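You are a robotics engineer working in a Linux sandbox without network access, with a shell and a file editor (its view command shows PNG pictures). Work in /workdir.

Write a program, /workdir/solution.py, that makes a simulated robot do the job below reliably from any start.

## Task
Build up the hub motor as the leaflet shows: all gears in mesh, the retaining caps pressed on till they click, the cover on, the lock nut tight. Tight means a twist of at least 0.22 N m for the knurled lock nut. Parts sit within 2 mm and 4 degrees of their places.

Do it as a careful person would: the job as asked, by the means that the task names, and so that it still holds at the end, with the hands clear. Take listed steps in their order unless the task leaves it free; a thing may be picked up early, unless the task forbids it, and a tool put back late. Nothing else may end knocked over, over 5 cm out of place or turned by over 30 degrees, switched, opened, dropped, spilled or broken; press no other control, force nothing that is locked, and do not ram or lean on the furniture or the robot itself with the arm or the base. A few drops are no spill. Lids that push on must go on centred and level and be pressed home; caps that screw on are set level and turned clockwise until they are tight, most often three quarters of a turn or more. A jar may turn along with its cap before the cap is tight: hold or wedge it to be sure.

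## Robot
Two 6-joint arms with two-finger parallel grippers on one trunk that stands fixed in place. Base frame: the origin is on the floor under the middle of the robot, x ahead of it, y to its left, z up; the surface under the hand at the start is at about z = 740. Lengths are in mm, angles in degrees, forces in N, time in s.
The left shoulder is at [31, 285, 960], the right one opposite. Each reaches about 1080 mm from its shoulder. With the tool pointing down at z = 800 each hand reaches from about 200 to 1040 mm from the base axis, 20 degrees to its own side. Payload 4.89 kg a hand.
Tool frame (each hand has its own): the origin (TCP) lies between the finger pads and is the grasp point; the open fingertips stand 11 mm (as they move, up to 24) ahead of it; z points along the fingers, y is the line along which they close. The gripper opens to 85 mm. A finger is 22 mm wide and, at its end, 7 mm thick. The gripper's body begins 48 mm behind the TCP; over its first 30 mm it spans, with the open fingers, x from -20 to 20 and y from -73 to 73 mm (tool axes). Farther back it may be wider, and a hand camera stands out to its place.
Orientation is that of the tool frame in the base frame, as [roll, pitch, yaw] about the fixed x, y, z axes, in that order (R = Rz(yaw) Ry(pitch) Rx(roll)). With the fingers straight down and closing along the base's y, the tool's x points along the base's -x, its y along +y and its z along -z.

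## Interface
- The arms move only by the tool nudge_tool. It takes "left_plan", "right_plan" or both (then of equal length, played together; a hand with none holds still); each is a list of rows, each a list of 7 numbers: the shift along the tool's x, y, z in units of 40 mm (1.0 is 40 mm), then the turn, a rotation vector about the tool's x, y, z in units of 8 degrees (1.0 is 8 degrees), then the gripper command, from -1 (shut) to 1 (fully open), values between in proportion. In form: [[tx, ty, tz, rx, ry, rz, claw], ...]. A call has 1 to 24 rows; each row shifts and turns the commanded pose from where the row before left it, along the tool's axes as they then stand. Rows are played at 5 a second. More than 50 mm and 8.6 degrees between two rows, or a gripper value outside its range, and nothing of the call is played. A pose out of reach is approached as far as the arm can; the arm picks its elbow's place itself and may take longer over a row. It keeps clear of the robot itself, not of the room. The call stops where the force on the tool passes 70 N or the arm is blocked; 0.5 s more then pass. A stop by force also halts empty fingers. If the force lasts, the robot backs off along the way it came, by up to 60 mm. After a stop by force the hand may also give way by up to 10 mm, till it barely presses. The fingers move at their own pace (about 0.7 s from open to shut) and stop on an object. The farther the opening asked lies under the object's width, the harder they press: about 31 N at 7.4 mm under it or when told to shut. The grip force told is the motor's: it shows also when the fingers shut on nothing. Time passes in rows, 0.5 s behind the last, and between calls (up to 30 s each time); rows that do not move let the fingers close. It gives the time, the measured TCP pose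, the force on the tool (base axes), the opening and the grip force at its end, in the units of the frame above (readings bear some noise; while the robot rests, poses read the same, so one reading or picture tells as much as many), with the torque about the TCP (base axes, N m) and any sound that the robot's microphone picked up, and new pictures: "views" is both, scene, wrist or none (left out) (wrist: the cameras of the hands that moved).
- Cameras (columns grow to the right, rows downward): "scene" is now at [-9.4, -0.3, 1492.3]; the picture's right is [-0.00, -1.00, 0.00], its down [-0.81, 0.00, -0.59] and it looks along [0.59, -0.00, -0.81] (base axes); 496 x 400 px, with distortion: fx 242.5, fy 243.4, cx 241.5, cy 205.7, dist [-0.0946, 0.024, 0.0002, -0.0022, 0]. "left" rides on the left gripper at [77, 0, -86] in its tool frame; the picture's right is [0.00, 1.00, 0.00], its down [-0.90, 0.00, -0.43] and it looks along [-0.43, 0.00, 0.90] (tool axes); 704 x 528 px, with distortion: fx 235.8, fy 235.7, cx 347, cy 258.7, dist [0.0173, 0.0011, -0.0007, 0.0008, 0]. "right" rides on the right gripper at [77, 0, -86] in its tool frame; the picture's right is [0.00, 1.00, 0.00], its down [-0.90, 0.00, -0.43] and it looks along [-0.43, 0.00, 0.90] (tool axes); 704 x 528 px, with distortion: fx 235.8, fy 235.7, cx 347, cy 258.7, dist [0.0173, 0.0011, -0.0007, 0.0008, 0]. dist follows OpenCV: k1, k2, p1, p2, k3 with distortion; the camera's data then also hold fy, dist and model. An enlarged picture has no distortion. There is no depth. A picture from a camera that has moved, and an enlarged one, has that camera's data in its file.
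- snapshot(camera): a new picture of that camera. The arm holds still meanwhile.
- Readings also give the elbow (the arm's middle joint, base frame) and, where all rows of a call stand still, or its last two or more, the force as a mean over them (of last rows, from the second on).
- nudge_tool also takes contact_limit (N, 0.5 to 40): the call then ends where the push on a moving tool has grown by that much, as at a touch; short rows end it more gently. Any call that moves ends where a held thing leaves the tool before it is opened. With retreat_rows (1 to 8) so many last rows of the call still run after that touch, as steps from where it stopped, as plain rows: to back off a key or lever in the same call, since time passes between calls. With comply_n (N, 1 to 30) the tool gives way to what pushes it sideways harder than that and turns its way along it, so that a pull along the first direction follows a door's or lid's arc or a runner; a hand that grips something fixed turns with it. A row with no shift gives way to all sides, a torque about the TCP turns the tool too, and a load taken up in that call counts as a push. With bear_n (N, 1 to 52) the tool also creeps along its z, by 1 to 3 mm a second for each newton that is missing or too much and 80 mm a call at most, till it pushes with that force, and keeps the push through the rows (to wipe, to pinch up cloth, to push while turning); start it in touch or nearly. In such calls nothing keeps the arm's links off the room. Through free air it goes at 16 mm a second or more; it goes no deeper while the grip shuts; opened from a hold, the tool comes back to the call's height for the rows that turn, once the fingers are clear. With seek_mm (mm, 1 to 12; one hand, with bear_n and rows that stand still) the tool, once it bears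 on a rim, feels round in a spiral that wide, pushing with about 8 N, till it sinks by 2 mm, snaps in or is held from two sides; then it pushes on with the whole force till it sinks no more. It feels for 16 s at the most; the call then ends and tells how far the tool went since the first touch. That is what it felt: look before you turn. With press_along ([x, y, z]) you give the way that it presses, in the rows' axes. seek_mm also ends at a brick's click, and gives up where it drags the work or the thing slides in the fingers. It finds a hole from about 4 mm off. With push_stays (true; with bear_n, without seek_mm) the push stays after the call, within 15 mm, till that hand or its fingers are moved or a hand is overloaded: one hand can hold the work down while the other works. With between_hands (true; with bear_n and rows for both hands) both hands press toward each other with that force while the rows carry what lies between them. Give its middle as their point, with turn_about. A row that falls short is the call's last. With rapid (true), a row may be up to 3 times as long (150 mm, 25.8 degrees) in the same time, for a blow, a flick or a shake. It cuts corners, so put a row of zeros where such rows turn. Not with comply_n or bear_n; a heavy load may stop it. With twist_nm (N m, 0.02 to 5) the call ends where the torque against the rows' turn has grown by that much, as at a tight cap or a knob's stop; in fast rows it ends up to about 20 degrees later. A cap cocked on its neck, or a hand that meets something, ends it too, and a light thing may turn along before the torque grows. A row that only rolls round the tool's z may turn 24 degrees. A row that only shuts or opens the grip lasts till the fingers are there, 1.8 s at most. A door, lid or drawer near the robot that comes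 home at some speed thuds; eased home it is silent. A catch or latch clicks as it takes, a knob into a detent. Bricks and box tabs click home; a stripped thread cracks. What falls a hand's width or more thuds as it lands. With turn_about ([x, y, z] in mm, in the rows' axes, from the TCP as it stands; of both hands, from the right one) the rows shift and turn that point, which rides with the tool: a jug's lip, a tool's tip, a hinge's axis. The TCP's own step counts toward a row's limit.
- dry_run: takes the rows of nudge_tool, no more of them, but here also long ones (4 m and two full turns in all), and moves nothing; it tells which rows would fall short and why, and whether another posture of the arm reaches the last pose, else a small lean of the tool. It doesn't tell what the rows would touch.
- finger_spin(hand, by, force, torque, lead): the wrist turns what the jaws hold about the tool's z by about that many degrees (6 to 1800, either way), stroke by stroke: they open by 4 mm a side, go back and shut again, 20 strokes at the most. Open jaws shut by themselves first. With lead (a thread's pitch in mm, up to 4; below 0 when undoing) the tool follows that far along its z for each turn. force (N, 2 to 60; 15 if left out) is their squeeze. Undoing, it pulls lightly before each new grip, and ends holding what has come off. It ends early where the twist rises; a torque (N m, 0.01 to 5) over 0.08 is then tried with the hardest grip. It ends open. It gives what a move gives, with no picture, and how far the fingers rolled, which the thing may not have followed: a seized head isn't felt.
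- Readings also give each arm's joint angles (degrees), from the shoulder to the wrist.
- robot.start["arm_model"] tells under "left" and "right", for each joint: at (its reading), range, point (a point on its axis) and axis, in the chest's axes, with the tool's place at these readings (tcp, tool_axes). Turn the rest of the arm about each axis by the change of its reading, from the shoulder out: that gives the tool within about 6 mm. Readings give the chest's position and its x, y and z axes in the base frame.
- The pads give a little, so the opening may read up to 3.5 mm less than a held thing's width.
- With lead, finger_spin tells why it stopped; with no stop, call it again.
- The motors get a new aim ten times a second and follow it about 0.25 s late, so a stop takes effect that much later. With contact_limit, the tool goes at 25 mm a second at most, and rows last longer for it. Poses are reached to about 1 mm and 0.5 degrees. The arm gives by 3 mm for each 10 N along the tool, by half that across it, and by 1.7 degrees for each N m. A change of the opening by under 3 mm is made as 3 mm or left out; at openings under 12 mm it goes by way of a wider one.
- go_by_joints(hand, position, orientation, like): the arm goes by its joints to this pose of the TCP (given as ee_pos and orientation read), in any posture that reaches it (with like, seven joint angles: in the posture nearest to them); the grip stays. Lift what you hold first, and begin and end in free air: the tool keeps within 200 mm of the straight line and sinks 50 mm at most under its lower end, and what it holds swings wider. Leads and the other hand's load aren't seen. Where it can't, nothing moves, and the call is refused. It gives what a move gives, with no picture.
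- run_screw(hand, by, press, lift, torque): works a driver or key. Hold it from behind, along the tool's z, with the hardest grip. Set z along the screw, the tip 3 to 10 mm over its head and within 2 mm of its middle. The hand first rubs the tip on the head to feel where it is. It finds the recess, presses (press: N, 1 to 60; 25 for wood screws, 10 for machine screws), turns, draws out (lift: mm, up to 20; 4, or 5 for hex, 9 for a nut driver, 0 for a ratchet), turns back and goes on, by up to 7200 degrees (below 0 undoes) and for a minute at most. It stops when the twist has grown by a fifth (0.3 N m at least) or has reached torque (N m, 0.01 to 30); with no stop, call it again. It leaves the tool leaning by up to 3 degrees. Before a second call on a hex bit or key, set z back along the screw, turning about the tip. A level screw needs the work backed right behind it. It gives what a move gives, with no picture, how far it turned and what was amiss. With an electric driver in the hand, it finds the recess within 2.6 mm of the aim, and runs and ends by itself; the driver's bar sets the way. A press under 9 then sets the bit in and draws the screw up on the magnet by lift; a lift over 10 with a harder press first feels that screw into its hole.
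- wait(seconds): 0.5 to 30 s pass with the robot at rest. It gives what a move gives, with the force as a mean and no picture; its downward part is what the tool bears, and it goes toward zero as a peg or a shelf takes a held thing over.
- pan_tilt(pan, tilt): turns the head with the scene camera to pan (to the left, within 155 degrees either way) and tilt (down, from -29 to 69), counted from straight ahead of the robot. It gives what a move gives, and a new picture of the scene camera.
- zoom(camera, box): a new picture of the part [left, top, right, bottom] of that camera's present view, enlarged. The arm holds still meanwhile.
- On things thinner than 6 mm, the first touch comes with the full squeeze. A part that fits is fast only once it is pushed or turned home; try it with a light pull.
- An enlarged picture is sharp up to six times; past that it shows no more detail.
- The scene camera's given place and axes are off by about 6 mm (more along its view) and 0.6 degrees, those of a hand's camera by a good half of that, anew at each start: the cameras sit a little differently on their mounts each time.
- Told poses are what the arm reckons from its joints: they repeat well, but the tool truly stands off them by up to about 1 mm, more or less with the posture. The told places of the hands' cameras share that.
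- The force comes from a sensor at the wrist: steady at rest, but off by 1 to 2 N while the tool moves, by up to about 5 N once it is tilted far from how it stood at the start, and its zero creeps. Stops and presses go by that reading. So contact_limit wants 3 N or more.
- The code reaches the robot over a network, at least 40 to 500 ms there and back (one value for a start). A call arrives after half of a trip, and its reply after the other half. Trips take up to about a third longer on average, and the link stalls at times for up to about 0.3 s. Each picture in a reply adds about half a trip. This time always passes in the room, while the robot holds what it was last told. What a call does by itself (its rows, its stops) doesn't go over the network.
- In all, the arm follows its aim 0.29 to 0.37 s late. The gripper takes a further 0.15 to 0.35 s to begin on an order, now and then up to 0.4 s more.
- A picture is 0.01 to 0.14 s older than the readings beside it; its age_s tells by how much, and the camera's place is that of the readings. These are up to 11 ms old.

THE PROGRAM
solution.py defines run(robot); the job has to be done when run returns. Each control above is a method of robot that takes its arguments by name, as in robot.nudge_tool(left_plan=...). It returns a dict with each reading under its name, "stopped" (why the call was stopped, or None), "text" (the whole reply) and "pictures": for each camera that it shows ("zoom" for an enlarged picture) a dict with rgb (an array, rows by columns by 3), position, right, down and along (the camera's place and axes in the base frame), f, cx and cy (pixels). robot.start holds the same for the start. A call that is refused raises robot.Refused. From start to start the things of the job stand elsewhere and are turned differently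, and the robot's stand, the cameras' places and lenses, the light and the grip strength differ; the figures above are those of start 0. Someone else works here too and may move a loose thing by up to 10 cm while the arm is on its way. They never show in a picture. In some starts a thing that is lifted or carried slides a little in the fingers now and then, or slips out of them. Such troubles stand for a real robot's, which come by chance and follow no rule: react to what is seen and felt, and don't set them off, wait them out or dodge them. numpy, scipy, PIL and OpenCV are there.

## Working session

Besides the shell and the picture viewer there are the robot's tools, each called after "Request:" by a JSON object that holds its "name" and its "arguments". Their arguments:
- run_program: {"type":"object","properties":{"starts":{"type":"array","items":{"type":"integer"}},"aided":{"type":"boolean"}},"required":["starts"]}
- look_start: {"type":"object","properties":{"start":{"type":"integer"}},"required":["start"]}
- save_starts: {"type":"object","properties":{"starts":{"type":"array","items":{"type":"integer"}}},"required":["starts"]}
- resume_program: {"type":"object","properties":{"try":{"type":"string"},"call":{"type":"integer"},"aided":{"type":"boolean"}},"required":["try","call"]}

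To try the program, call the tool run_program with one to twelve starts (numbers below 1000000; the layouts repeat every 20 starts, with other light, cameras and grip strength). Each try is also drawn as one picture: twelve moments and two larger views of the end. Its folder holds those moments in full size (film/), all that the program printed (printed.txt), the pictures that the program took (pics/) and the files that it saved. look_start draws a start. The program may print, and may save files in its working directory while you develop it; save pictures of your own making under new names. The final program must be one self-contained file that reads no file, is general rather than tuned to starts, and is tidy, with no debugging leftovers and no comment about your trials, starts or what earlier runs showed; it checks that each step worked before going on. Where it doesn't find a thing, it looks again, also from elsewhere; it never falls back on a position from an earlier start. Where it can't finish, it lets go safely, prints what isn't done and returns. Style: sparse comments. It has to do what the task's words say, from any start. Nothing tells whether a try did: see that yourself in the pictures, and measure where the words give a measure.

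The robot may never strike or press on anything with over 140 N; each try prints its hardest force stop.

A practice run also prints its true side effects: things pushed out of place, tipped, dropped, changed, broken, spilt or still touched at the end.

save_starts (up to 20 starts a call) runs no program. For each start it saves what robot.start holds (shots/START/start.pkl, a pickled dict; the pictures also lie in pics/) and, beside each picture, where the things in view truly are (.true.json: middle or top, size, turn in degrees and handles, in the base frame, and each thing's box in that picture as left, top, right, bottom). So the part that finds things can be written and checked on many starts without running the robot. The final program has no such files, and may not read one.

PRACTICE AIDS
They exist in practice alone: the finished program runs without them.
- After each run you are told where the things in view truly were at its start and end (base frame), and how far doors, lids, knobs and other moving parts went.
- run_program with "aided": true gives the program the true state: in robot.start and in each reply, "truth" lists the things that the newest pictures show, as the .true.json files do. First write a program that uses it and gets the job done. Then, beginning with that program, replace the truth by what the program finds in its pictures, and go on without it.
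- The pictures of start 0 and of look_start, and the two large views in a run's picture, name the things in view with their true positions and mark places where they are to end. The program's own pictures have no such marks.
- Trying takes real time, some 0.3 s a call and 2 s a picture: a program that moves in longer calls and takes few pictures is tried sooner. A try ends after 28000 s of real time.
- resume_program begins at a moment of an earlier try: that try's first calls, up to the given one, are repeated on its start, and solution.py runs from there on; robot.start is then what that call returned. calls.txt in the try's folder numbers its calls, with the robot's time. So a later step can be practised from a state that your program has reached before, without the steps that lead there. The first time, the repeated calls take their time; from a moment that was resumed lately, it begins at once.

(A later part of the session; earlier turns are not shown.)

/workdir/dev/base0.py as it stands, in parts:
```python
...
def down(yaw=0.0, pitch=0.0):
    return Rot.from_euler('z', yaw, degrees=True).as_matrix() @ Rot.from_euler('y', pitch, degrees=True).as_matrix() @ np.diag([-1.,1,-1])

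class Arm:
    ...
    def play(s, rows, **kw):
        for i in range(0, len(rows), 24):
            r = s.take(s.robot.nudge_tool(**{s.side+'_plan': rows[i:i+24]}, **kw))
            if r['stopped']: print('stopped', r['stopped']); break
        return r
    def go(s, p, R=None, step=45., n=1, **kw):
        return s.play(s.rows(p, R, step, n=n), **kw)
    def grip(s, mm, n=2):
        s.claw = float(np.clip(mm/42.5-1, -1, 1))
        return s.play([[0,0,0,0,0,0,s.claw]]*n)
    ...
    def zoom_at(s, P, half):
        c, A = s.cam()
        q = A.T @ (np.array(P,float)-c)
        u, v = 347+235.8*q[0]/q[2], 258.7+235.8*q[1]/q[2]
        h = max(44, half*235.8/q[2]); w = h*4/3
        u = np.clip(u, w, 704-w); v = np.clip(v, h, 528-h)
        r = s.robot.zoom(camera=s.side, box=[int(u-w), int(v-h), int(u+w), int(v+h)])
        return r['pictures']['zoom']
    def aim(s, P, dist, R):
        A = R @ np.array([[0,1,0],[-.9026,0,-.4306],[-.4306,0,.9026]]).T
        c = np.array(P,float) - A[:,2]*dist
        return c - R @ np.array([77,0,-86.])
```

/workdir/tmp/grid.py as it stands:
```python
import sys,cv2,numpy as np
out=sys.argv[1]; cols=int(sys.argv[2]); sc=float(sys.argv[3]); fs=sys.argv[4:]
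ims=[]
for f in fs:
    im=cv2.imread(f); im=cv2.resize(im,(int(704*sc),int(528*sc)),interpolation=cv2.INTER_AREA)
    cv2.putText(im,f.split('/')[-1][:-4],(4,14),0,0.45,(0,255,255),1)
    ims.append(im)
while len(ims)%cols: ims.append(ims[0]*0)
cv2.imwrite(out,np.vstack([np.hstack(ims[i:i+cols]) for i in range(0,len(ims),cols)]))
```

View /workdir/tmp/a.png

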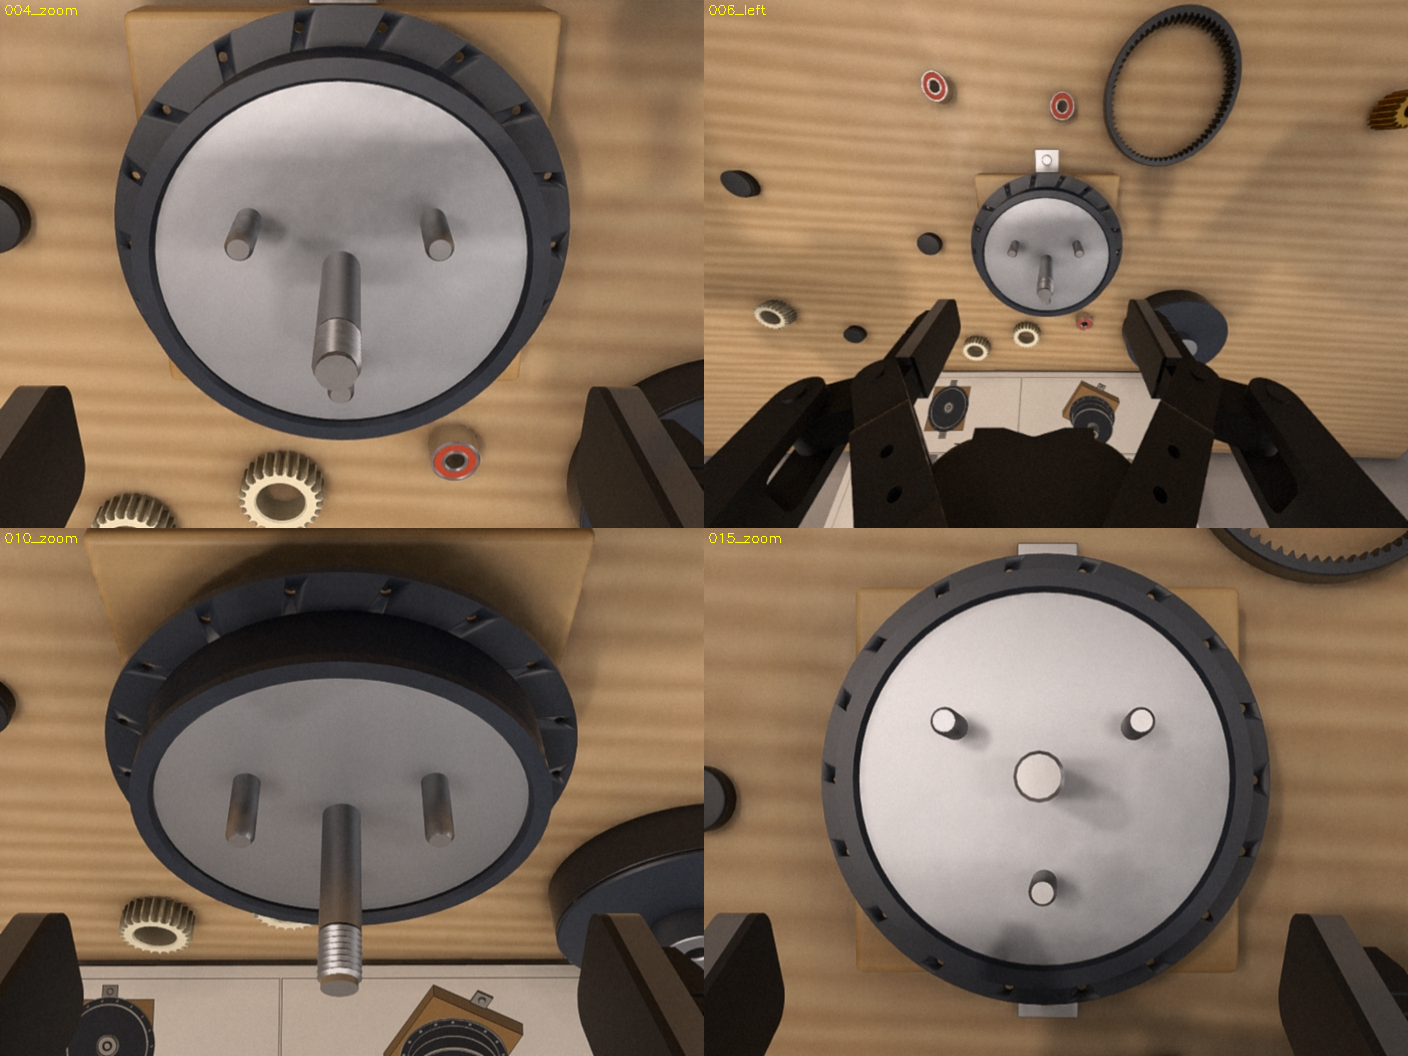

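View /workdir/tmp/b.png

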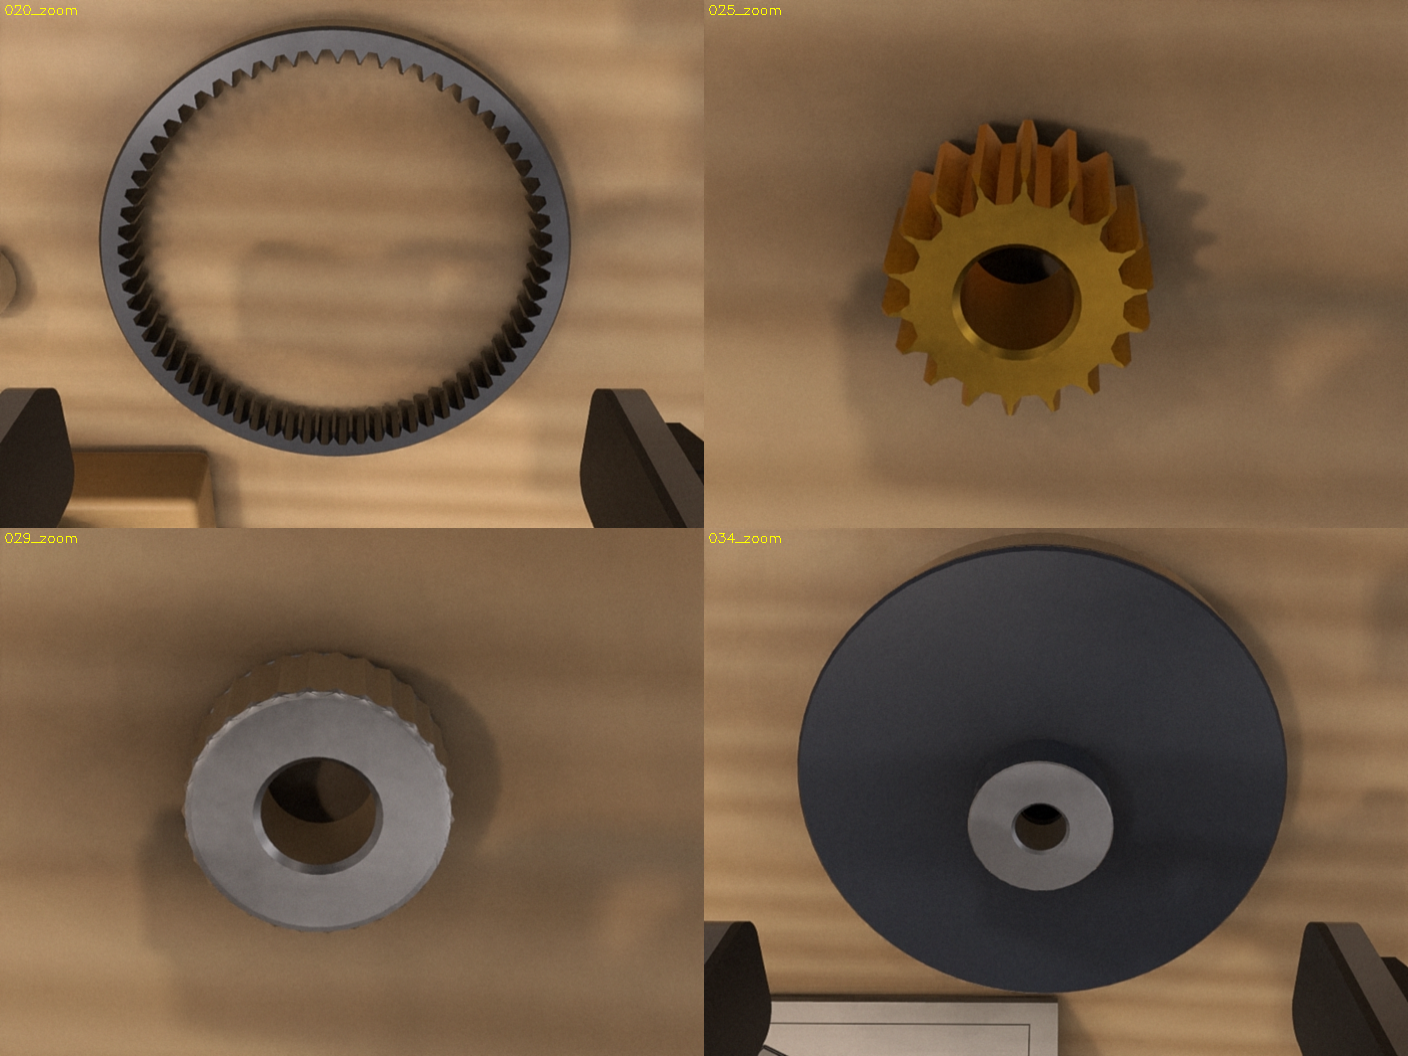

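View /workdir/tmp/c.png

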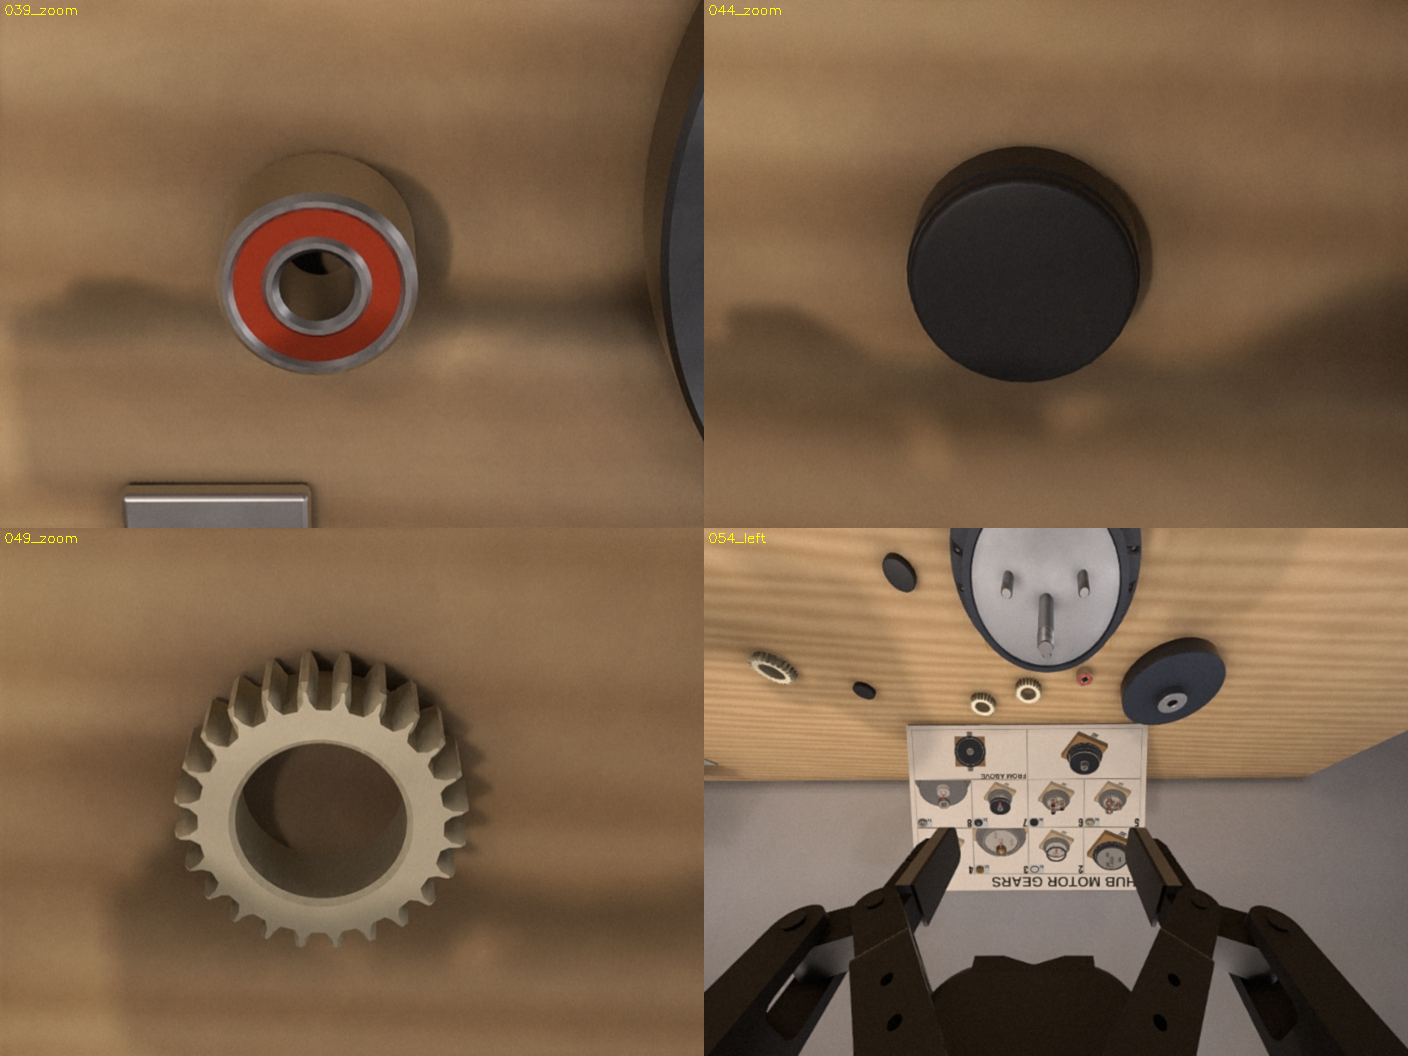

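View /workdir/tmp/d.png

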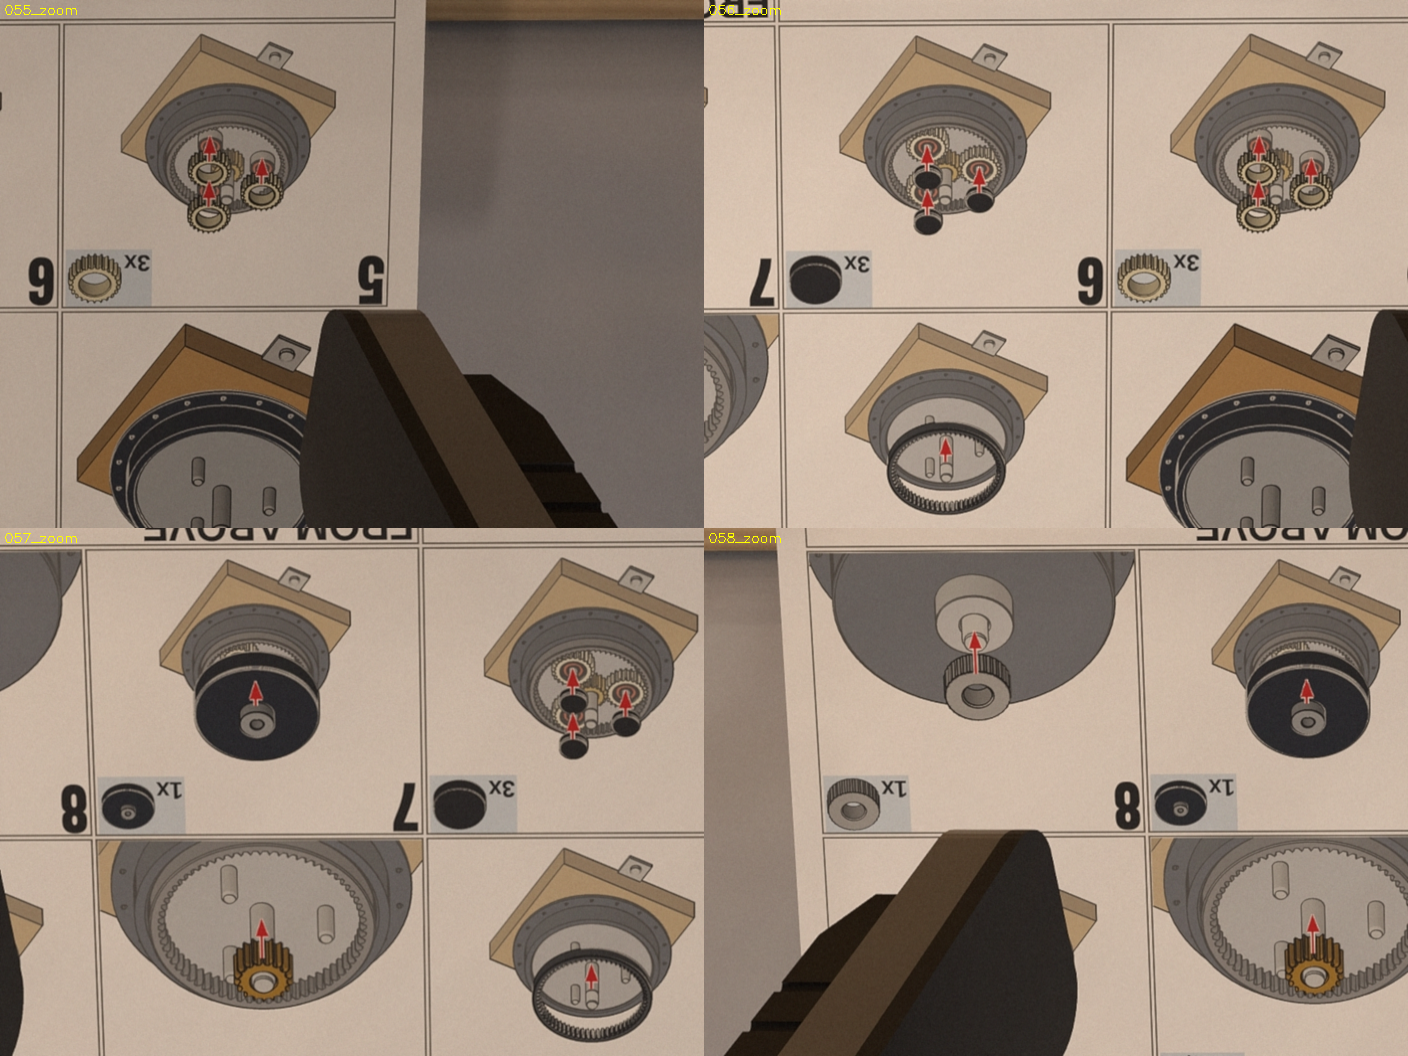

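```bash
cd /workdir; cat > tmp/tri.py <<'EOF'
import json,numpy as np
def cam(n): return json.load(open(f'runs/003_start0/pics/{n}_zoom.json'))
def ray(c,u,v):
    d=np.array(c['along'])+np.array(c['right'])*(u-c['cx'])/c['f']+np.array(c['down'])*(v-c['cy'])/c['f']
    return np.array(c['position']),d/np.linalg.norm(d)
def tri(obs):
    A=np.zeros((3,3));b=np.zeros(3)
    for n,u,v in obs:
        p,d=ray(cam(n),u,v);M=np.eye(3)-np.outer(d,d);A+=M;b+=M@p
    X=np.linalg.solve(A,b)
    return X.round(2),[round(float(np.linalg.norm(np.cross(X-ray(cam(n),u,v)[0],ray(cam(n),u,v)[1]))),2) for n,u,v in obs]
print(cam('004'))
print('axle',tri([('004',336,369),('010',339,459),('015',334,248)]))
print('pinA',tri([('004',239,250),('010',239,312),('015',240,192)]))
print('pinB',tri([('004',440,250),('010',439,312),('015',438,192)]))
print('pinC',tri([('004',341,392),('015',338,365)]))
print('plate near',tri([('004',341,81),('010',341,150),('015',340,64)]))
print('lip outer near',tri([('004',341,56),('010',341,133),('015',340,42)]))
print('plate far',tri([('004',341,419),('010',341,384),('015',340,438)]))
print('lip in far',tri([('004',341,425),('010',341,389),('015',340,444)]))
print('lip out far',tri([('004',341,439),('010',341,397),('015',340,460)]))
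EOF
python3 tmp/tri.py
cat > dev/t2.py <<'EOF'
def run(robot):
    L = Arm(robot,'left')
    def st(tag): print(tag, L.r['time_s'], L.p, L.r['left_orientation'], L.f, L.opening, L.r['stopped'])
    L.go([520,220,900]); st('a')
    L.go([520,220,800]); st('b')
    for k in range(3):
        L.go([520,220,800], down()); st('fix')
    for k in range(4):
        L.play([[-0.2/40,0,0,0,0,0,1]]); st('+.2x')
    for k in range(4):
        L.play([[0,0.3/40,0,0,0,0,1]]); st('+.3y')
    for k in range(3):
        L.play([[0,0,0,0,0,0,1]]); st('zero')
    for k in range(3):
        L.play([[0,0,0,0,0,0.5/8,1]]); st('rz.5')
    for k in range(3):
        L.play([[0,0,0,0.3/8,0,0,1]]); st('rx.3')
    for op in (85,60,45,39,30,22,15,8,0):
        L.go([520,220,775], down()); L.grip(op,5); st('open %d'%op)
        L.zoom_at(L.p+[0,0,-10],45)
        r=L.go([520,220,745], down(), step=2, contact_limit=4); st('touch')
        if op==85: print(r['text'])
        L.play([[0,0,0,0,0,0,L.claw]]*3); st('   still')
    print(L.r['text'])
    L.go([520,220,850], down()); st('up')
EOF
cat dev/base0.py dev/t2.py > solution.py
```

```text
{'position': [461.0, -0.1, 998.0], 'right': [-0.0002, 1.0, 0.001], 'down': [0.9024, -0.0003, 0.4308], 'along': [0.4308, 0.0011, -0.9024], 'f': 708.3, 'cx': 355.2, 'cy': 262.7, 'age_s': 0.03}
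axle (array([556.1 ,  -4.48, 858.45]), [0.64, 0.4, 0.38])
pinA (array([540.57, -31.58, 823.27]), [0.2, 0.19, 0.01])
pinB (array([540.55,  23.04, 823.58]), [0.08, 0.18, 0.16])
pinC (array([588.84,  -4.33, 821.17]), [0.15, 0.15])
plate near (array([499.64,  -3.79, 803.47]), [0.36, 0.45, 0.53])
lip outer near (array([493.12,  -3.72, 804.59]), [0.62, 0.56, 0.65])
plate far (array([613.55,  -4.73, 803.45]), [0.59, 0.61, 0.57])
lip in far (array([615.07,  -4.72, 804.69]), [0.57, 0.62, 0.58])
lip out far (array([619.87,  -4.75, 805.59]), [0.22, 0.59, 0.55])
```

Request:
{"name": "run_program", "arguments": {"starts": [0]}}

```text
start 0: the program ran to its end; ended at 95 s after 68 calls; force stops 0; side effects: none; picture: runs/004_start0/film.png
truly, at the start (base frame, mm): ring gear middle [424.0, 107.0, 746.0], turned -1.0 degrees; sun gear middle [437.0, 304.0, 749.0], turned 56.0 degrees; ball bearing middle [674.0, 49.0, 746.0], turned 106.0 degrees; planet gear middle [661.0, -352.0, 747.0], turned -86.0 degrees; ball bearing middle [431.0, 14.0, 746.0], turned -29.0 degrees; planet gear middle [722.0, -102.0, 747.0], turned -79.0 degrees; ball bearing middle [417.0, -94.0, 746.0], turned 53.0 degrees; planet gear middle [696.0, -29.0, 747.0], turned 156.0 degrees; side cover middle [690.0, 166.0, 760.0], turned -89.0 degrees; retaining cap middle [499.0, -308.0, 744.0], turned 130.0 degrees; retaining cap middle [563.0, -135.0, 744.0], turned -41.0 degrees; retaining cap middle [698.0, -267.0, 744.0], turned -16.0 degrees; knurled lock nut middle [460.0, 384.0, 746.0], turned 40.0 degrees; battery cell middle [591.0, -720.0, 781.0], turned -90.0 degrees; battery cell middle [541.0, -720.0, 781.0], turned -90.0 degrees
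truly, at the end (base frame, mm): ring gear middle [424.0, 107.0, 746.0], turned -1.0 degrees; sun gear middle [437.0, 304.0, 749.0], turned 56.0 degrees; ball bearing middle [674.0, 49.0, 746.0], turned 106.0 degrees; planet gear middle [661.0, -352.0, 747.0], turned -86.0 degrees; ball bearing middle [431.0, 14.0, 746.0], turned -29.0 degrees; planet gear middle [722.0, -102.0, 747.0], turned -79.0 degrees; ball bearing middle [417.0, -94.0, 746.0], turned 53.0 degrees; planet gear middle [696.0, -29.0, 747.0], turned 156.0 degrees; side cover middle [690.0, 166.0, 760.0], turned -89.0 degrees; retaining cap middle [499.0, -308.0, 744.0], turned 130.0 degrees; retaining cap middle [563.0, -135.0, 744.0], turned -41.0 degrees; retaining cap middle [698.0, -267.0, 744.0], turned -16.0 degrees; knurled lock nut middle [460.0, 384.0, 746.0], turned 40.0 degrees; leaflet middle [870.0, -40.0, 873.0], turned -90.0 degrees; battery cell middle [591.0, -720.0, 781.0], turned -90.0 degrees; battery cell middle [541.0, -720.0, 781.0], turned -90.0 degrees
ce on the tool changed by as much as was asked; the commanded pose now lies on the row's line, as far along as the tool got
touch 78.2 [520.  220.  764.1] [179.9, 0.0, -179.8] [ 0.3 -0.3  0.4] 15.1 stopped in row 7 (left hand): the force on the tool changed by as much as was asked; the commanded pose now lies on the row's line, as far along as the tool got
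   still 79.6 [520.  219.9 764.1] [179.9, 0.0, -179.8] [-0.1 -0.2  0.1] 15.1 None
open 8 82.7 [519.8 220.  774.6] [-179.6, 0.0, -179.8] [ 0.1 -0.3 -0.5] 8.8 None
stopped stopped in row 8 (left hand): the force on the tool changed by as much as was asked; the commanded pose now lies on the row's line, as far along as the tool got
touch 85.3 [519.9 219.6 764. ] [179.9, 0.0, -179.8] [ 0.1 -0.6  0.6] 8.8 stopped in row 8 (left hand): the force on the tool changed by as much as was asked; the commanded pose now lies on the row's line, as far along as the tool got
   still 86.8 [519.9 219.6 764. ] [179.9, 0.0, -179.8] [ 0.  -0.4  0.1] 8.8 None
open 0 89.9 [520.  220.8 775.1] [179.9, 0.0, 179.7] [-0.2 -0.1 -0.6] 0.0 None
stopped stopped in row 8 (left hand): the force on the tool changed by as much as was asked; the commanded pose now lies on the row's line, as far along as the tool got
touch 92.6 [520.  219.9 763.8] [179.9, 0.0, 179.7] [ 0.3 -0.3  0.4] 0.0 stopped in row 8 (left hand): the force on the tool changed by as much as was asked; the commanded pose now lies on the row's line, as far along as the tool got
   still 94.1 [520.1 219.9 763.8] [179.9, 0.0, 179.7] [-0.1 -0.5  0.3] 0.0 None
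time_s: 94.1
left_ee_pos: [520.1, 219.9, 763.8]
left_orientation: [179.9, 0.0, 179.7]
left_ft_force: [-0.1, -0.5, 0.3]
left_mean force: [0.02, -0.35, 0.37]
left_wrist_torque: [0.07, 0.01, 0.02]
left_opening: 0.0
left_grasp_force: 25.3
left_joint angles: [8.1, 25.6, 0.0, 123.8, 149.4, 90.1, 7.7]
left_elbow: [240.9, 387.0, 1342.9]
right_ee_pos: [611.1, -385.2, 1053.9]
right_orientation: [-179.9, 0.0, -179.9]
right_ft_force: [-0.2, -0.3, 0.0]
right_mean force: [-0.31, -0.12, 0.1]
right_wrist_torque: [0.04, 0.01, -0.03]
right_opening: 85.3
right_grasp_force: 0.1
right_joint angles: [-10.4, 7.2, 0.0, 95.5, 102.7, 90.1, -10.4]
right_elbow: [112.8, -423.0, 1381.9]
left joints allow a turn about the tool's z of: [180.0, -160.0]
chest position: [-0.2, -0.1, 960.0]
chest axes: [[1.0, 0.0, 0.0], [0.0, 1.0, 0.0], [0.0, 0.0, 1.0]]
head pan, tilt: [-0.2, 53.9]
up 95.3 [519.9 220.  849.8] [-179.6, 0.0, -179.8] [ 0.2 -0.4 -0.8] 0.0 None
```

```bash
cd /workdir; grep -v '^stopped' runs/004_start0/printed.txt | cut -c1-110 | grep -v '^right\|^chest\|^head'; cd runs/004_start0/pics;  python3 /workdir/tmp/grid.py /workdir/tmp/a.png 3 0.6 $(ls *zoom.png)
```

```text
a 1.9 [520.2 219.6 900.4] [180.0, 0.0, 180.0] [ 0.4 -0.1  0.2] 85.3 None
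b 3.4 [520.1 219.4 800.3] [180.0, 0.0, 180.0] [ 0.  -0.2  0.3] 85.3 None
fix 4.5 [519.7 220.5 799.5] [180.0, 0.0, 180.0] [-0.2 -0.3  0.3] 85.3 None
fix 5.5 [519.5 219.5 799.7] [180.0, 0.0, 180.0] [ 0.4 -0.8  0.1] 85.3 None
fix 6.5 [520.5 220.7 800.6] [180.0, 0.0, 180.0] [ 0.1 -0.4  0.1] 85.3 None
+.2x 7.6 [520.4 220.7 800.5] [180.0, 0.0, 180.0] [ 0.3 -0.3 -0.2] 85.3 None
+.2x 8.6 [520.4 220.7 800.6] [180.0, 0.0, 180.0] [ 0.2 -0.4  0.1] 85.3 None
+.2x 9.6 [520.4 220.7 800.6] [180.0, 0.0, 180.0] [ 0.1 -0.4  0. ] 85.3 None
+.2x 10.7 [521.5 220.5 800.5] [180.0, 0.0, 180.0] [ 0.4 -0.3  0.1] 85.3 None
+.3y 11.7 [521.4 220.5 800.6] [180.0, 0.0, 180.0] [ 0.1 -0.2  0. ] 85.3 None
+.3y 12.8 [521.5 220.5 800.6] [180.0, 0.0, 180.0] [ 0.  -0.6  0. ] 85.3 None
+.3y 13.9 [521.5 220.5 800.6] [180.0, 0.0, 180.0] [ 0.  -0.1 -0.1] 85.3 None
+.3y 14.9 [521.4 221.4 800.7] [180.0, 0.0, 180.0] [ 0.2 -0.3  0.2] 85.3 None
zero 15.9 [521.4 221.4 800.7] [180.0, 0.0, 180.0] [ 0.1 -0.4 -0.1] 85.3 None
zero 17.0 [521.4 221.4 800.7] [180.0, 0.0, 180.0] [-0.1 -0.4 -0.2] 85.3 None
zero 18.0 [521.4 221.4 800.7] [180.0, 0.0, 180.0] [-0.1 -0.3 -0.1] 85.3 None
rz.5 19.1 [521.4 221.4 800.7] [180.0, 0.0, 179.5] [ 0.  -0.2 -0.2] 85.3 None
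rz.5 20.1 [521.4 221.4 800.7] [180.0, 0.0, 179.0] [-0.1 -0.2  0. ] 85.3 None
rz.5 21.2 [521.4 221.3 800.8] [-180.0, 0.0, 178.5] [-0.2  0.1  0.3] 85.3 None
rx.3 22.2 [521.4 221.3 800.7] [-180.0, 0.0, 178.5] [ 0.2 -0.2  0.1] 85.3 None
rx.3 23.3 [521.4 221.5 800.8] [-179.5, 0.0, 178.5] [ 0.1 -0.5 -0.2] 85.3 None
rx.3 24.4 [521.4 221.6 800.8] [-179.0, 0.0, 178.5] [ 0.4 -0.6  0.1] 85.3 None
open 85 27.2 [519.6 220.1 774.7] [179.9, 0.1, -179.8] [ 0.1 -0.4 -0.1] 85.3 None
touch 31.2 [519.7 220.5 750.6] [179.9, 0.1, -179.8] [0.5 0.2 0.4] 85.3 stopped in row 14 (left hand): the forc
time_s: 31.2
left_ee_pos: [519.7, 220.5, 750.6]
left_orientation: [179.9, 0.1, -179.8]
left_ft_force: [0.5, 0.2, 0.4]
left_wrist_torque: [-0.01, 0.06, 0.02]
left_opening: 85.3
left_grasp_force: 0.1
left_joint angles: [8.0, 27.4, 0.0, 124.1, 151.5, 90.1, 8.2]
left_elbow: [253.1, 386.2, 1337.1]
left joints allow a turn about the tool's z of: [180.0, -160.0]
   still 32.7 [519.7 220.4 750.7] [179.9, 0.1, -179.8] [ 0.4 -0.2  0.5] 85.3 None
open 60 36.2 [519.9 220.2 775.4] [179.9, -0.4, 179.7] [ 0.  -0.1  0.1] 60.3 None
touch 39.5 [520.  219.3 758.8] [-179.7, 0.1, 179.7] [-0.3 -0.3  0.5] 60.3 stopped in row 11 (left hand): the f
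   still 41.0 [520.  219.3 758.9] [-179.6, 0.1, 179.7] [-0.2 -0.6  0.5] 60.3 None
open 45 44.7 [519.7 220.1 775. ] [179.9, 0.1, -179.8] [ 0.1 -0.2 -0.1] 45.2 None
touch 47.7 [519.9 220.1 761.4] [179.9, 0.1, -179.8] [0.  0.1 0.7] 45.2 stopped in row 9 (left hand): the force
   still 49.2 [519.9 220.  761.5] [179.9, 0.1, -179.8] [0.3 0.  0.2] 45.2 None
open 39 52.5 [520.2 219.9 775. ] [179.9, -0.4, 179.7] [-0.1 -0.2 -0.3] 39.3 None
touch 55.3 [520.1 220.1 762.6] [179.9, -0.4, -179.8] [ 0.2 -0.3  0.5] 39.3 stopped in row 9 (left hand): the f
   still 56.8 [520.  220.1 762.6] [179.9, -0.4, -179.8] [ 0.1 -0.2  0.5] 39.3 None
open 30 60.1 [520.  219.9 774.5] [-179.6, 0.1, 179.7] [ 0.  -0.1 -0.5] 30.4 None
touch 62.8 [520.2 220.3 763.4] [179.9, 0.1, -179.8] [ 0.1 -0.2  0.6] 30.4 stopped in row 8 (left hand): the fo
   still 64.2 [520.1 220.2 763.4] [179.9, 0.1, -179.8] [ 0.3 -0.2  0.3] 30.4 None
open 22 67.9 [519.9 220.  775. ] [179.9, 0.1, 179.7] [-0.1  0.1 -0.6] 22.4 None
touch 70.8 [519.9 220.  763.8] [179.9, 0.0, 179.7] [ 0.1 -0.2  0.4] 22.4 stopped in row 8 (left hand): the for
   still 72.2 [519.8 220.  763.8] [179.9, 0.1, 179.7] [ 0.  -0.2  0.3] 22.4 None
open 15 75.6 [519.8 220.  774.7] [-179.6, 0.1, -179.8] [-0.1 -0.1 -0.6] 15.1 None
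touch 78.2 [520.  220.  764.1] [179.9, 0.0, -179.8] [ 0.3 -0.3  0.4] 15.1 stopped in row 7 (left hand): the fo
   still 79.6 [520.  219.9 764.1] [179.9, 0.0, -179.8] [-0.1 -0.2  0.1] 15.1 None
open 8 82.7 [519.8 220.  774.6] [-179.6, 0.0, -179.8] [ 0.1 -0.3 -0.5] 8.8 None
touch 85.3 [519.9 219.6 764. ] [179.9, 0.0, -179.8] [ 0.1 -0.6  0.6] 8.8 stopped in row 8 (left hand): the for
   still 86.8 [519.9 219.6 764. ] [179.9, 0.0, -179.8] [ 0.  -0.4  0.1] 8.8 None
open 0 89.9 [520.  220.8 775.1] [179.9, 0.0, 179.7] [-0.2 -0.1 -0.6] 0.0 None
touch 92.6 [520.  219.9 763.8] [179.9, 0.0, 179.7] [ 0.3 -0.3  0.4] 0.0 stopped in row 8 (left hand): the forc
   still 94.1 [520.1 219.9 763.8] [179.9, 0.0, 179.7] [-0.1 -0.5  0.3] 0.0 None
time_s: 94.1
left_ee_pos: [520.1, 219.9, 763.8]
left_orientation: [179.9, 0.0, 179.7]
left_ft_force: [-0.1, -0.5, 0.3]
left_mean force: [0.02, -0.35, 0.37]
left_wrist_torque: [0.07, 0.01, 0.02]
left_opening: 0.0
left_grasp_force: 25.3
left_joint angles: [8.1, 25.6, 0.0, 123.8, 149.4, 90.1, 7.7]
left_elbow: [240.9, 387.0, 1342.9]
left joints allow a turn about the tool's z of: [180.0, -160.0]
up 95.3 [519.9 220.  849.8] [-179.6, 0.0, -179.8] [ 0.2 -0.4 -0.8] 0.0 None
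```

View /workdir/tmp/a.png

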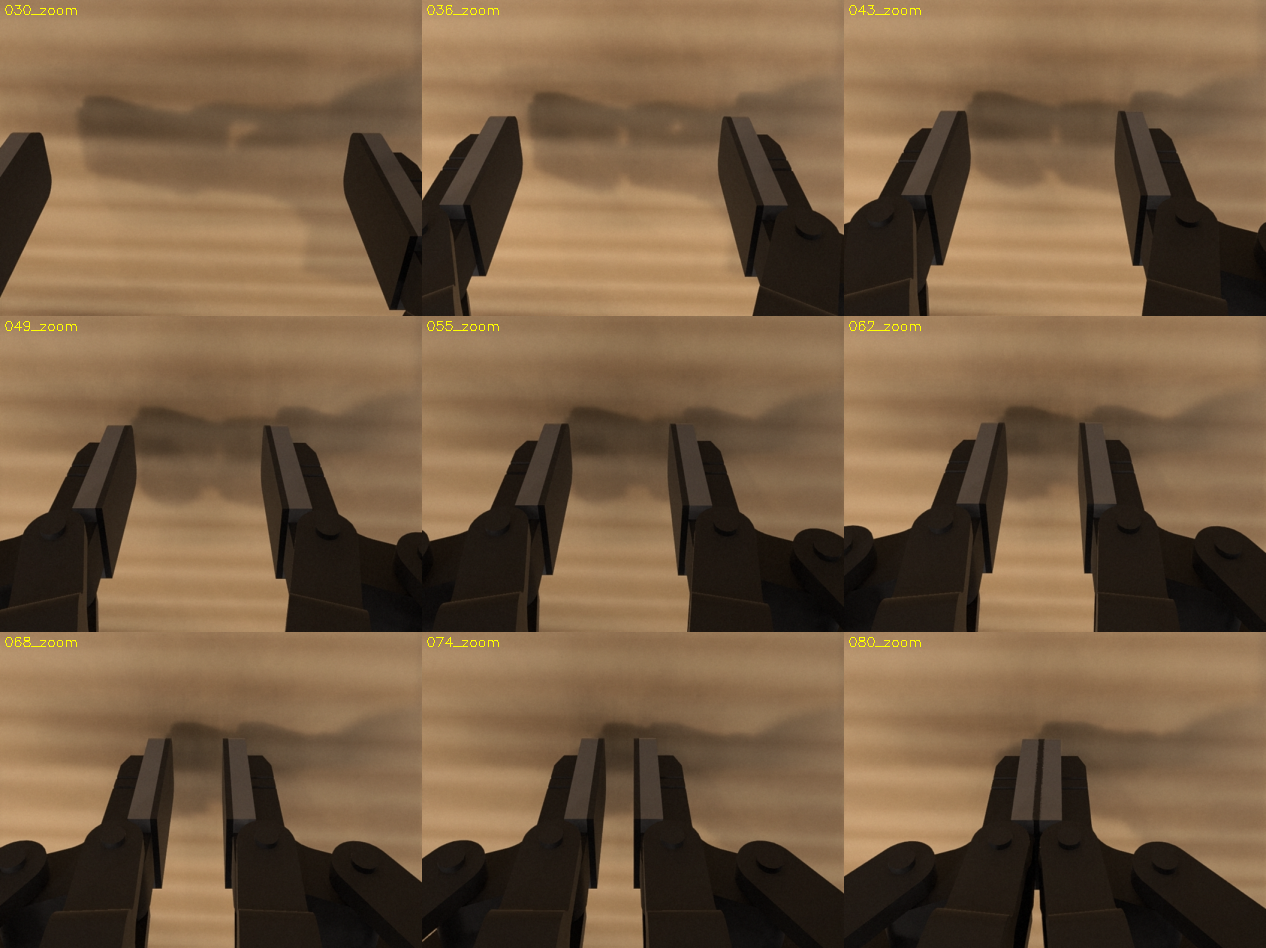

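```bash
cd /workdir; cat > dev/t3.py <<'EOF'
import time
def run(robot):
    L = Arm(robot,'left'); Rr = Arm(robot,'right')
    def st(tag): print(tag, L.r['time_s'], L.p, L.r['left_orientation'], L.f, L.opening, L.r['stopped'])
    # quantisation
    L.go([520,220,900]); st('a')
    for k in range(12):
        L.play([[-0.25/40,0,0,0,0,0,1]]); st('+.25x')
    L.go(L.p,down(30)); st('b')
    for k in range(12):
        L.play([[-0.25/40,0,0,0,0,0,1]]); st('+.25x')
    for k in range(3):
        L.play([[-0.25/40,0,0,0,0,0,1]],contact_limit=5); st('+.25x cl')
    for k in range(3):
        L.play([[0,0,-10/40,0,0,0,1],[0,0,10/40,0,0,0,1]]); st('updown')
    robot.wait(seconds=1); L.play([[0,0,0,0,0,0,1]]); st('w')
    # gripper outline, seen by the other hand
    L.go([520,150,1000],down(0))
    Rs = Rot.from_euler('z',90,degrees=True).as_matrix() @ down(0,-64.5)
    Rr.go([520,-300,1054]); 
    Rr.go(Rr.aim([500,150,1080],450,Rs),Rs)
    out=[]
    for yaw,op in ((0,85),(90,85),(90,50),(90,30),(90,0),(180,30)):
        L.go(L.p,down(yaw)); L.grip(op,5)
        pic=Rr.zoom_at([520,150,1090],160)
        out.append((pic,L.p,L.R,op))
    pickle.dump(out,open('outline.pkl','wb'))
EOF
cat dev/base0.py dev/t3.py > solution.py
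```

```text
(no output)
```

Request:
{"name": "run_program", "arguments": {"starts": [0], "aided": true}}

```text
start 0: the program ran to its end; ended at 71 s after 55 calls; force stops 0; side effects: none; picture: runs/005_start0/film.png
truly, at the start (base frame, mm): ring gear middle [424.0, 107.0, 746.0], turned -1.0 degrees; sun gear middle [437.0, 304.0, 749.0], turned 56.0 degrees; ball bearing middle [674.0, 49.0, 746.0], turned 106.0 degrees; planet gear middle [661.0, -352.0, 747.0], turned -86.0 degrees; ball bearing middle [431.0, 14.0, 746.0], turned -29.0 degrees; planet gear middle [722.0, -102.0, 747.0], turned -79.0 degrees; ball bearing middle [417.0, -94.0, 746.0], turned 53.0 degrees; planet gear middle [696.0, -29.0, 747.0], turned 156.0 degrees; side cover middle [690.0, 166.0, 760.0], turned -89.0 degrees; retaining cap middle [499.0, -308.0, 744.0], turned 130.0 degrees; retaining cap middle [563.0, -135.0, 744.0], turned -41.0 degrees; retaining cap middle [698.0, -267.0, 744.0], turned -16.0 degrees; knurled lock nut middle [460.0, 384.0, 746.0], turned 40.0 degrees; battery cell middle [591.0, -720.0, 781.0], turned -90.0 degrees; battery cell middle [541.0, -720.0, 781.0], turned -90.0 degrees
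truly, at the end (base frame, mm): ring gear middle [424.0, 107.0, 746.0], turned -1.0 degrees; sun gear middle [437.0, 304.0, 749.0], turned 56.0 degrees; ball bearing middle [674.0, 49.0, 746.0], turned 106.0 degrees; planet gear middle [661.0, -352.0, 747.0], turned -86.0 degrees; ball bearing middle [431.0, 14.0, 746.0], turned -29.0 degrees; planet gear middle [722.0, -102.0, 747.0], turned -79.0 degrees; ball bearing middle [417.0, -94.0, 746.0], turned 53.0 degrees; planet gear middle [696.0, -29.0, 747.0], turned 156.0 degrees; side cover middle [690.0, 166.0, 760.0], turned -89.0 degrees; retaining cap middle [499.0, -308.0, 744.0], turned 130.0 degrees; retaining cap middle [563.0, -135.0, 744.0], turned -41.0 degrees; retaining cap middle [698.0, -267.0, 744.0], turned -16.0 degrees; knurled lock nut middle [460.0, 384.0, 746.0], turned 40.0 degrees; leaflet middle [870.0, -40.0, 873.0], turned -90.0 degrees
.8 [519.9 219.3 900.6] [180.0, 0.0, 180.0] [ 0.  -0.1  0.2] 85.3 None
+.25x 3.9 [520.9 219.3 900.2] [180.0, 0.0, 180.0] [ 0.1 -0.1  0.1] 85.3 None
+.25x 5.0 [520.9 219.3 900.2] [180.0, 0.0, 180.0] [-0.3 -0.1  0.2] 85.3 None
+.25x 6.0 [520.9 219.3 900.2] [180.0, 0.0, 180.0] [-0.2  0.1 -0.2] 85.3 None
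+.25x 7.1 [520.9 219.3 900.2] [180.0, 0.0, 180.0] [-0.2  0.   0.1] 85.3 None
+.25x 8.2 [520.9 219.3 900.2] [180.0, 0.0, 180.0] [ 0.  -0.1  0.1] 85.3 None
+.25x 9.2 [521.9 219.4 900.4] [180.0, 0.0, 180.0] [ 0.   0.3 -0.1] 85.3 None
+.25x 10.2 [521.9 219.4 900.4] [180.0, 0.0, 180.0] [ 0.1 -0.1 -0.1] 85.3 None
+.25x 11.2 [521.9 219.3 900.4] [180.0, 0.0, 180.0] [-0.2  0.2 -0.1] 85.3 None
+.25x 12.3 [521.9 219.3 900.4] [180.0, 0.0, 180.0] [0.2 0.2 0.1] 85.3 None
+.25x 13.3 [521.9 219.4 900.4] [180.0, 0.0, 180.0] [-0.3  0.2 -0.3] 85.3 None
+.25x 14.4 [523.  219.2 900.3] [180.0, 0.0, 180.0] [-0.4  0.2 -0.2] 85.3 None
b 16.0 [523.1 219.2 900.3] [180.0, 0.0, -150.1] [ 0.4 -0.2  0. ] 85.3 None
+.25x 17.0 [523.1 219.2 900.3] [180.0, 0.0, -150.0] [ 0.1 -0.2 -0.1] 85.3 None
+.25x 18.0 [523.  219.2 900.3] [180.0, 0.0, -150.0] [ 0.  -0.2 -0.1] 85.3 None
+.25x 19.1 [523.1 219.2 900.3] [180.0, 0.0, -150.0] [ 0.3 -0.5 -0.4] 85.3 None
+.25x 20.1 [523.1 219.2 900.3] [180.0, 0.0, -150.0] [ 0.3 -0.2 -0.2] 85.3 None
+.25x 21.2 [523.1 220.1 900.5] [180.0, 0.0, -150.0] [ 0.  -0.2 -0.1] 85.3 None
+.25x 22.3 [523.9 220.3 900.3] [180.0, 0.0, -150.0] [ 0.2 -0.1  0.1] 85.3 None
+.25x 23.3 [523.9 220.3 900.4] [180.0, 0.0, -150.0] [ 0.1 -0.3 -0.1] 85.3 None
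+.25x 24.4 [524.  220.3 900.4] [180.0, 0.0, -150.0] [ 0.1 -0.1 -0.2] 85.3 None
+.25x 25.4 [523.9 220.3 900.4] [180.0, 0.0, -150.0] [0.1 0.  0.1] 85.3 None
+.25x 26.4 [524.  220.3 900.4] [180.0, 0.0, -150.0] [ 0.3 -0.3 -0.2] 85.3 None
+.25x 27.5 [524.  220.3 900.4] [180.0, 0.0, -150.0] [-0.1 -0.2 -0.1] 85.3 None
+.25x 28.6 [524.9 220.3 900.4] [180.0, 0.0, -150.0] [-0.1 -0.3  0.2] 85.3 None
+.25x cl 29.6 [524.9 220.3 900.5] [180.0, 0.0, -150.0] [ 0.  -0.5  0. ] 85.3 None
+.25x cl 30.6 [525.1 220.9 900.4] [180.0, 0.0, -150.0] [ 0.3 -0.2 -0.1] 85.3 None
+.25x cl 31.7 [525.1 221.  900.4] [180.0, 0.0, -150.0] [-0.2 -0.7  0.1] 85.3 None
updown 32.9 [525.  220.9 900.6] [180.0, 0.0, -150.0] [ 0.2 -0.2  0.1] 85.3 None
updown 34.2 [524.7 220.9 900.8] [180.0, 0.0, -150.0] [-0.2 -0.1 -0.1] 85.3 None
updown 35.4 [525.5 220.8 900.3] [180.0, 0.0, -150.0] [ 0.  -0.5  0.1] 85.3 None
w 38.3 [525.4 220.8 900.3] [180.0, 0.0, -150.0] [-0.1 -0.4  0.1] 85.3 None
```

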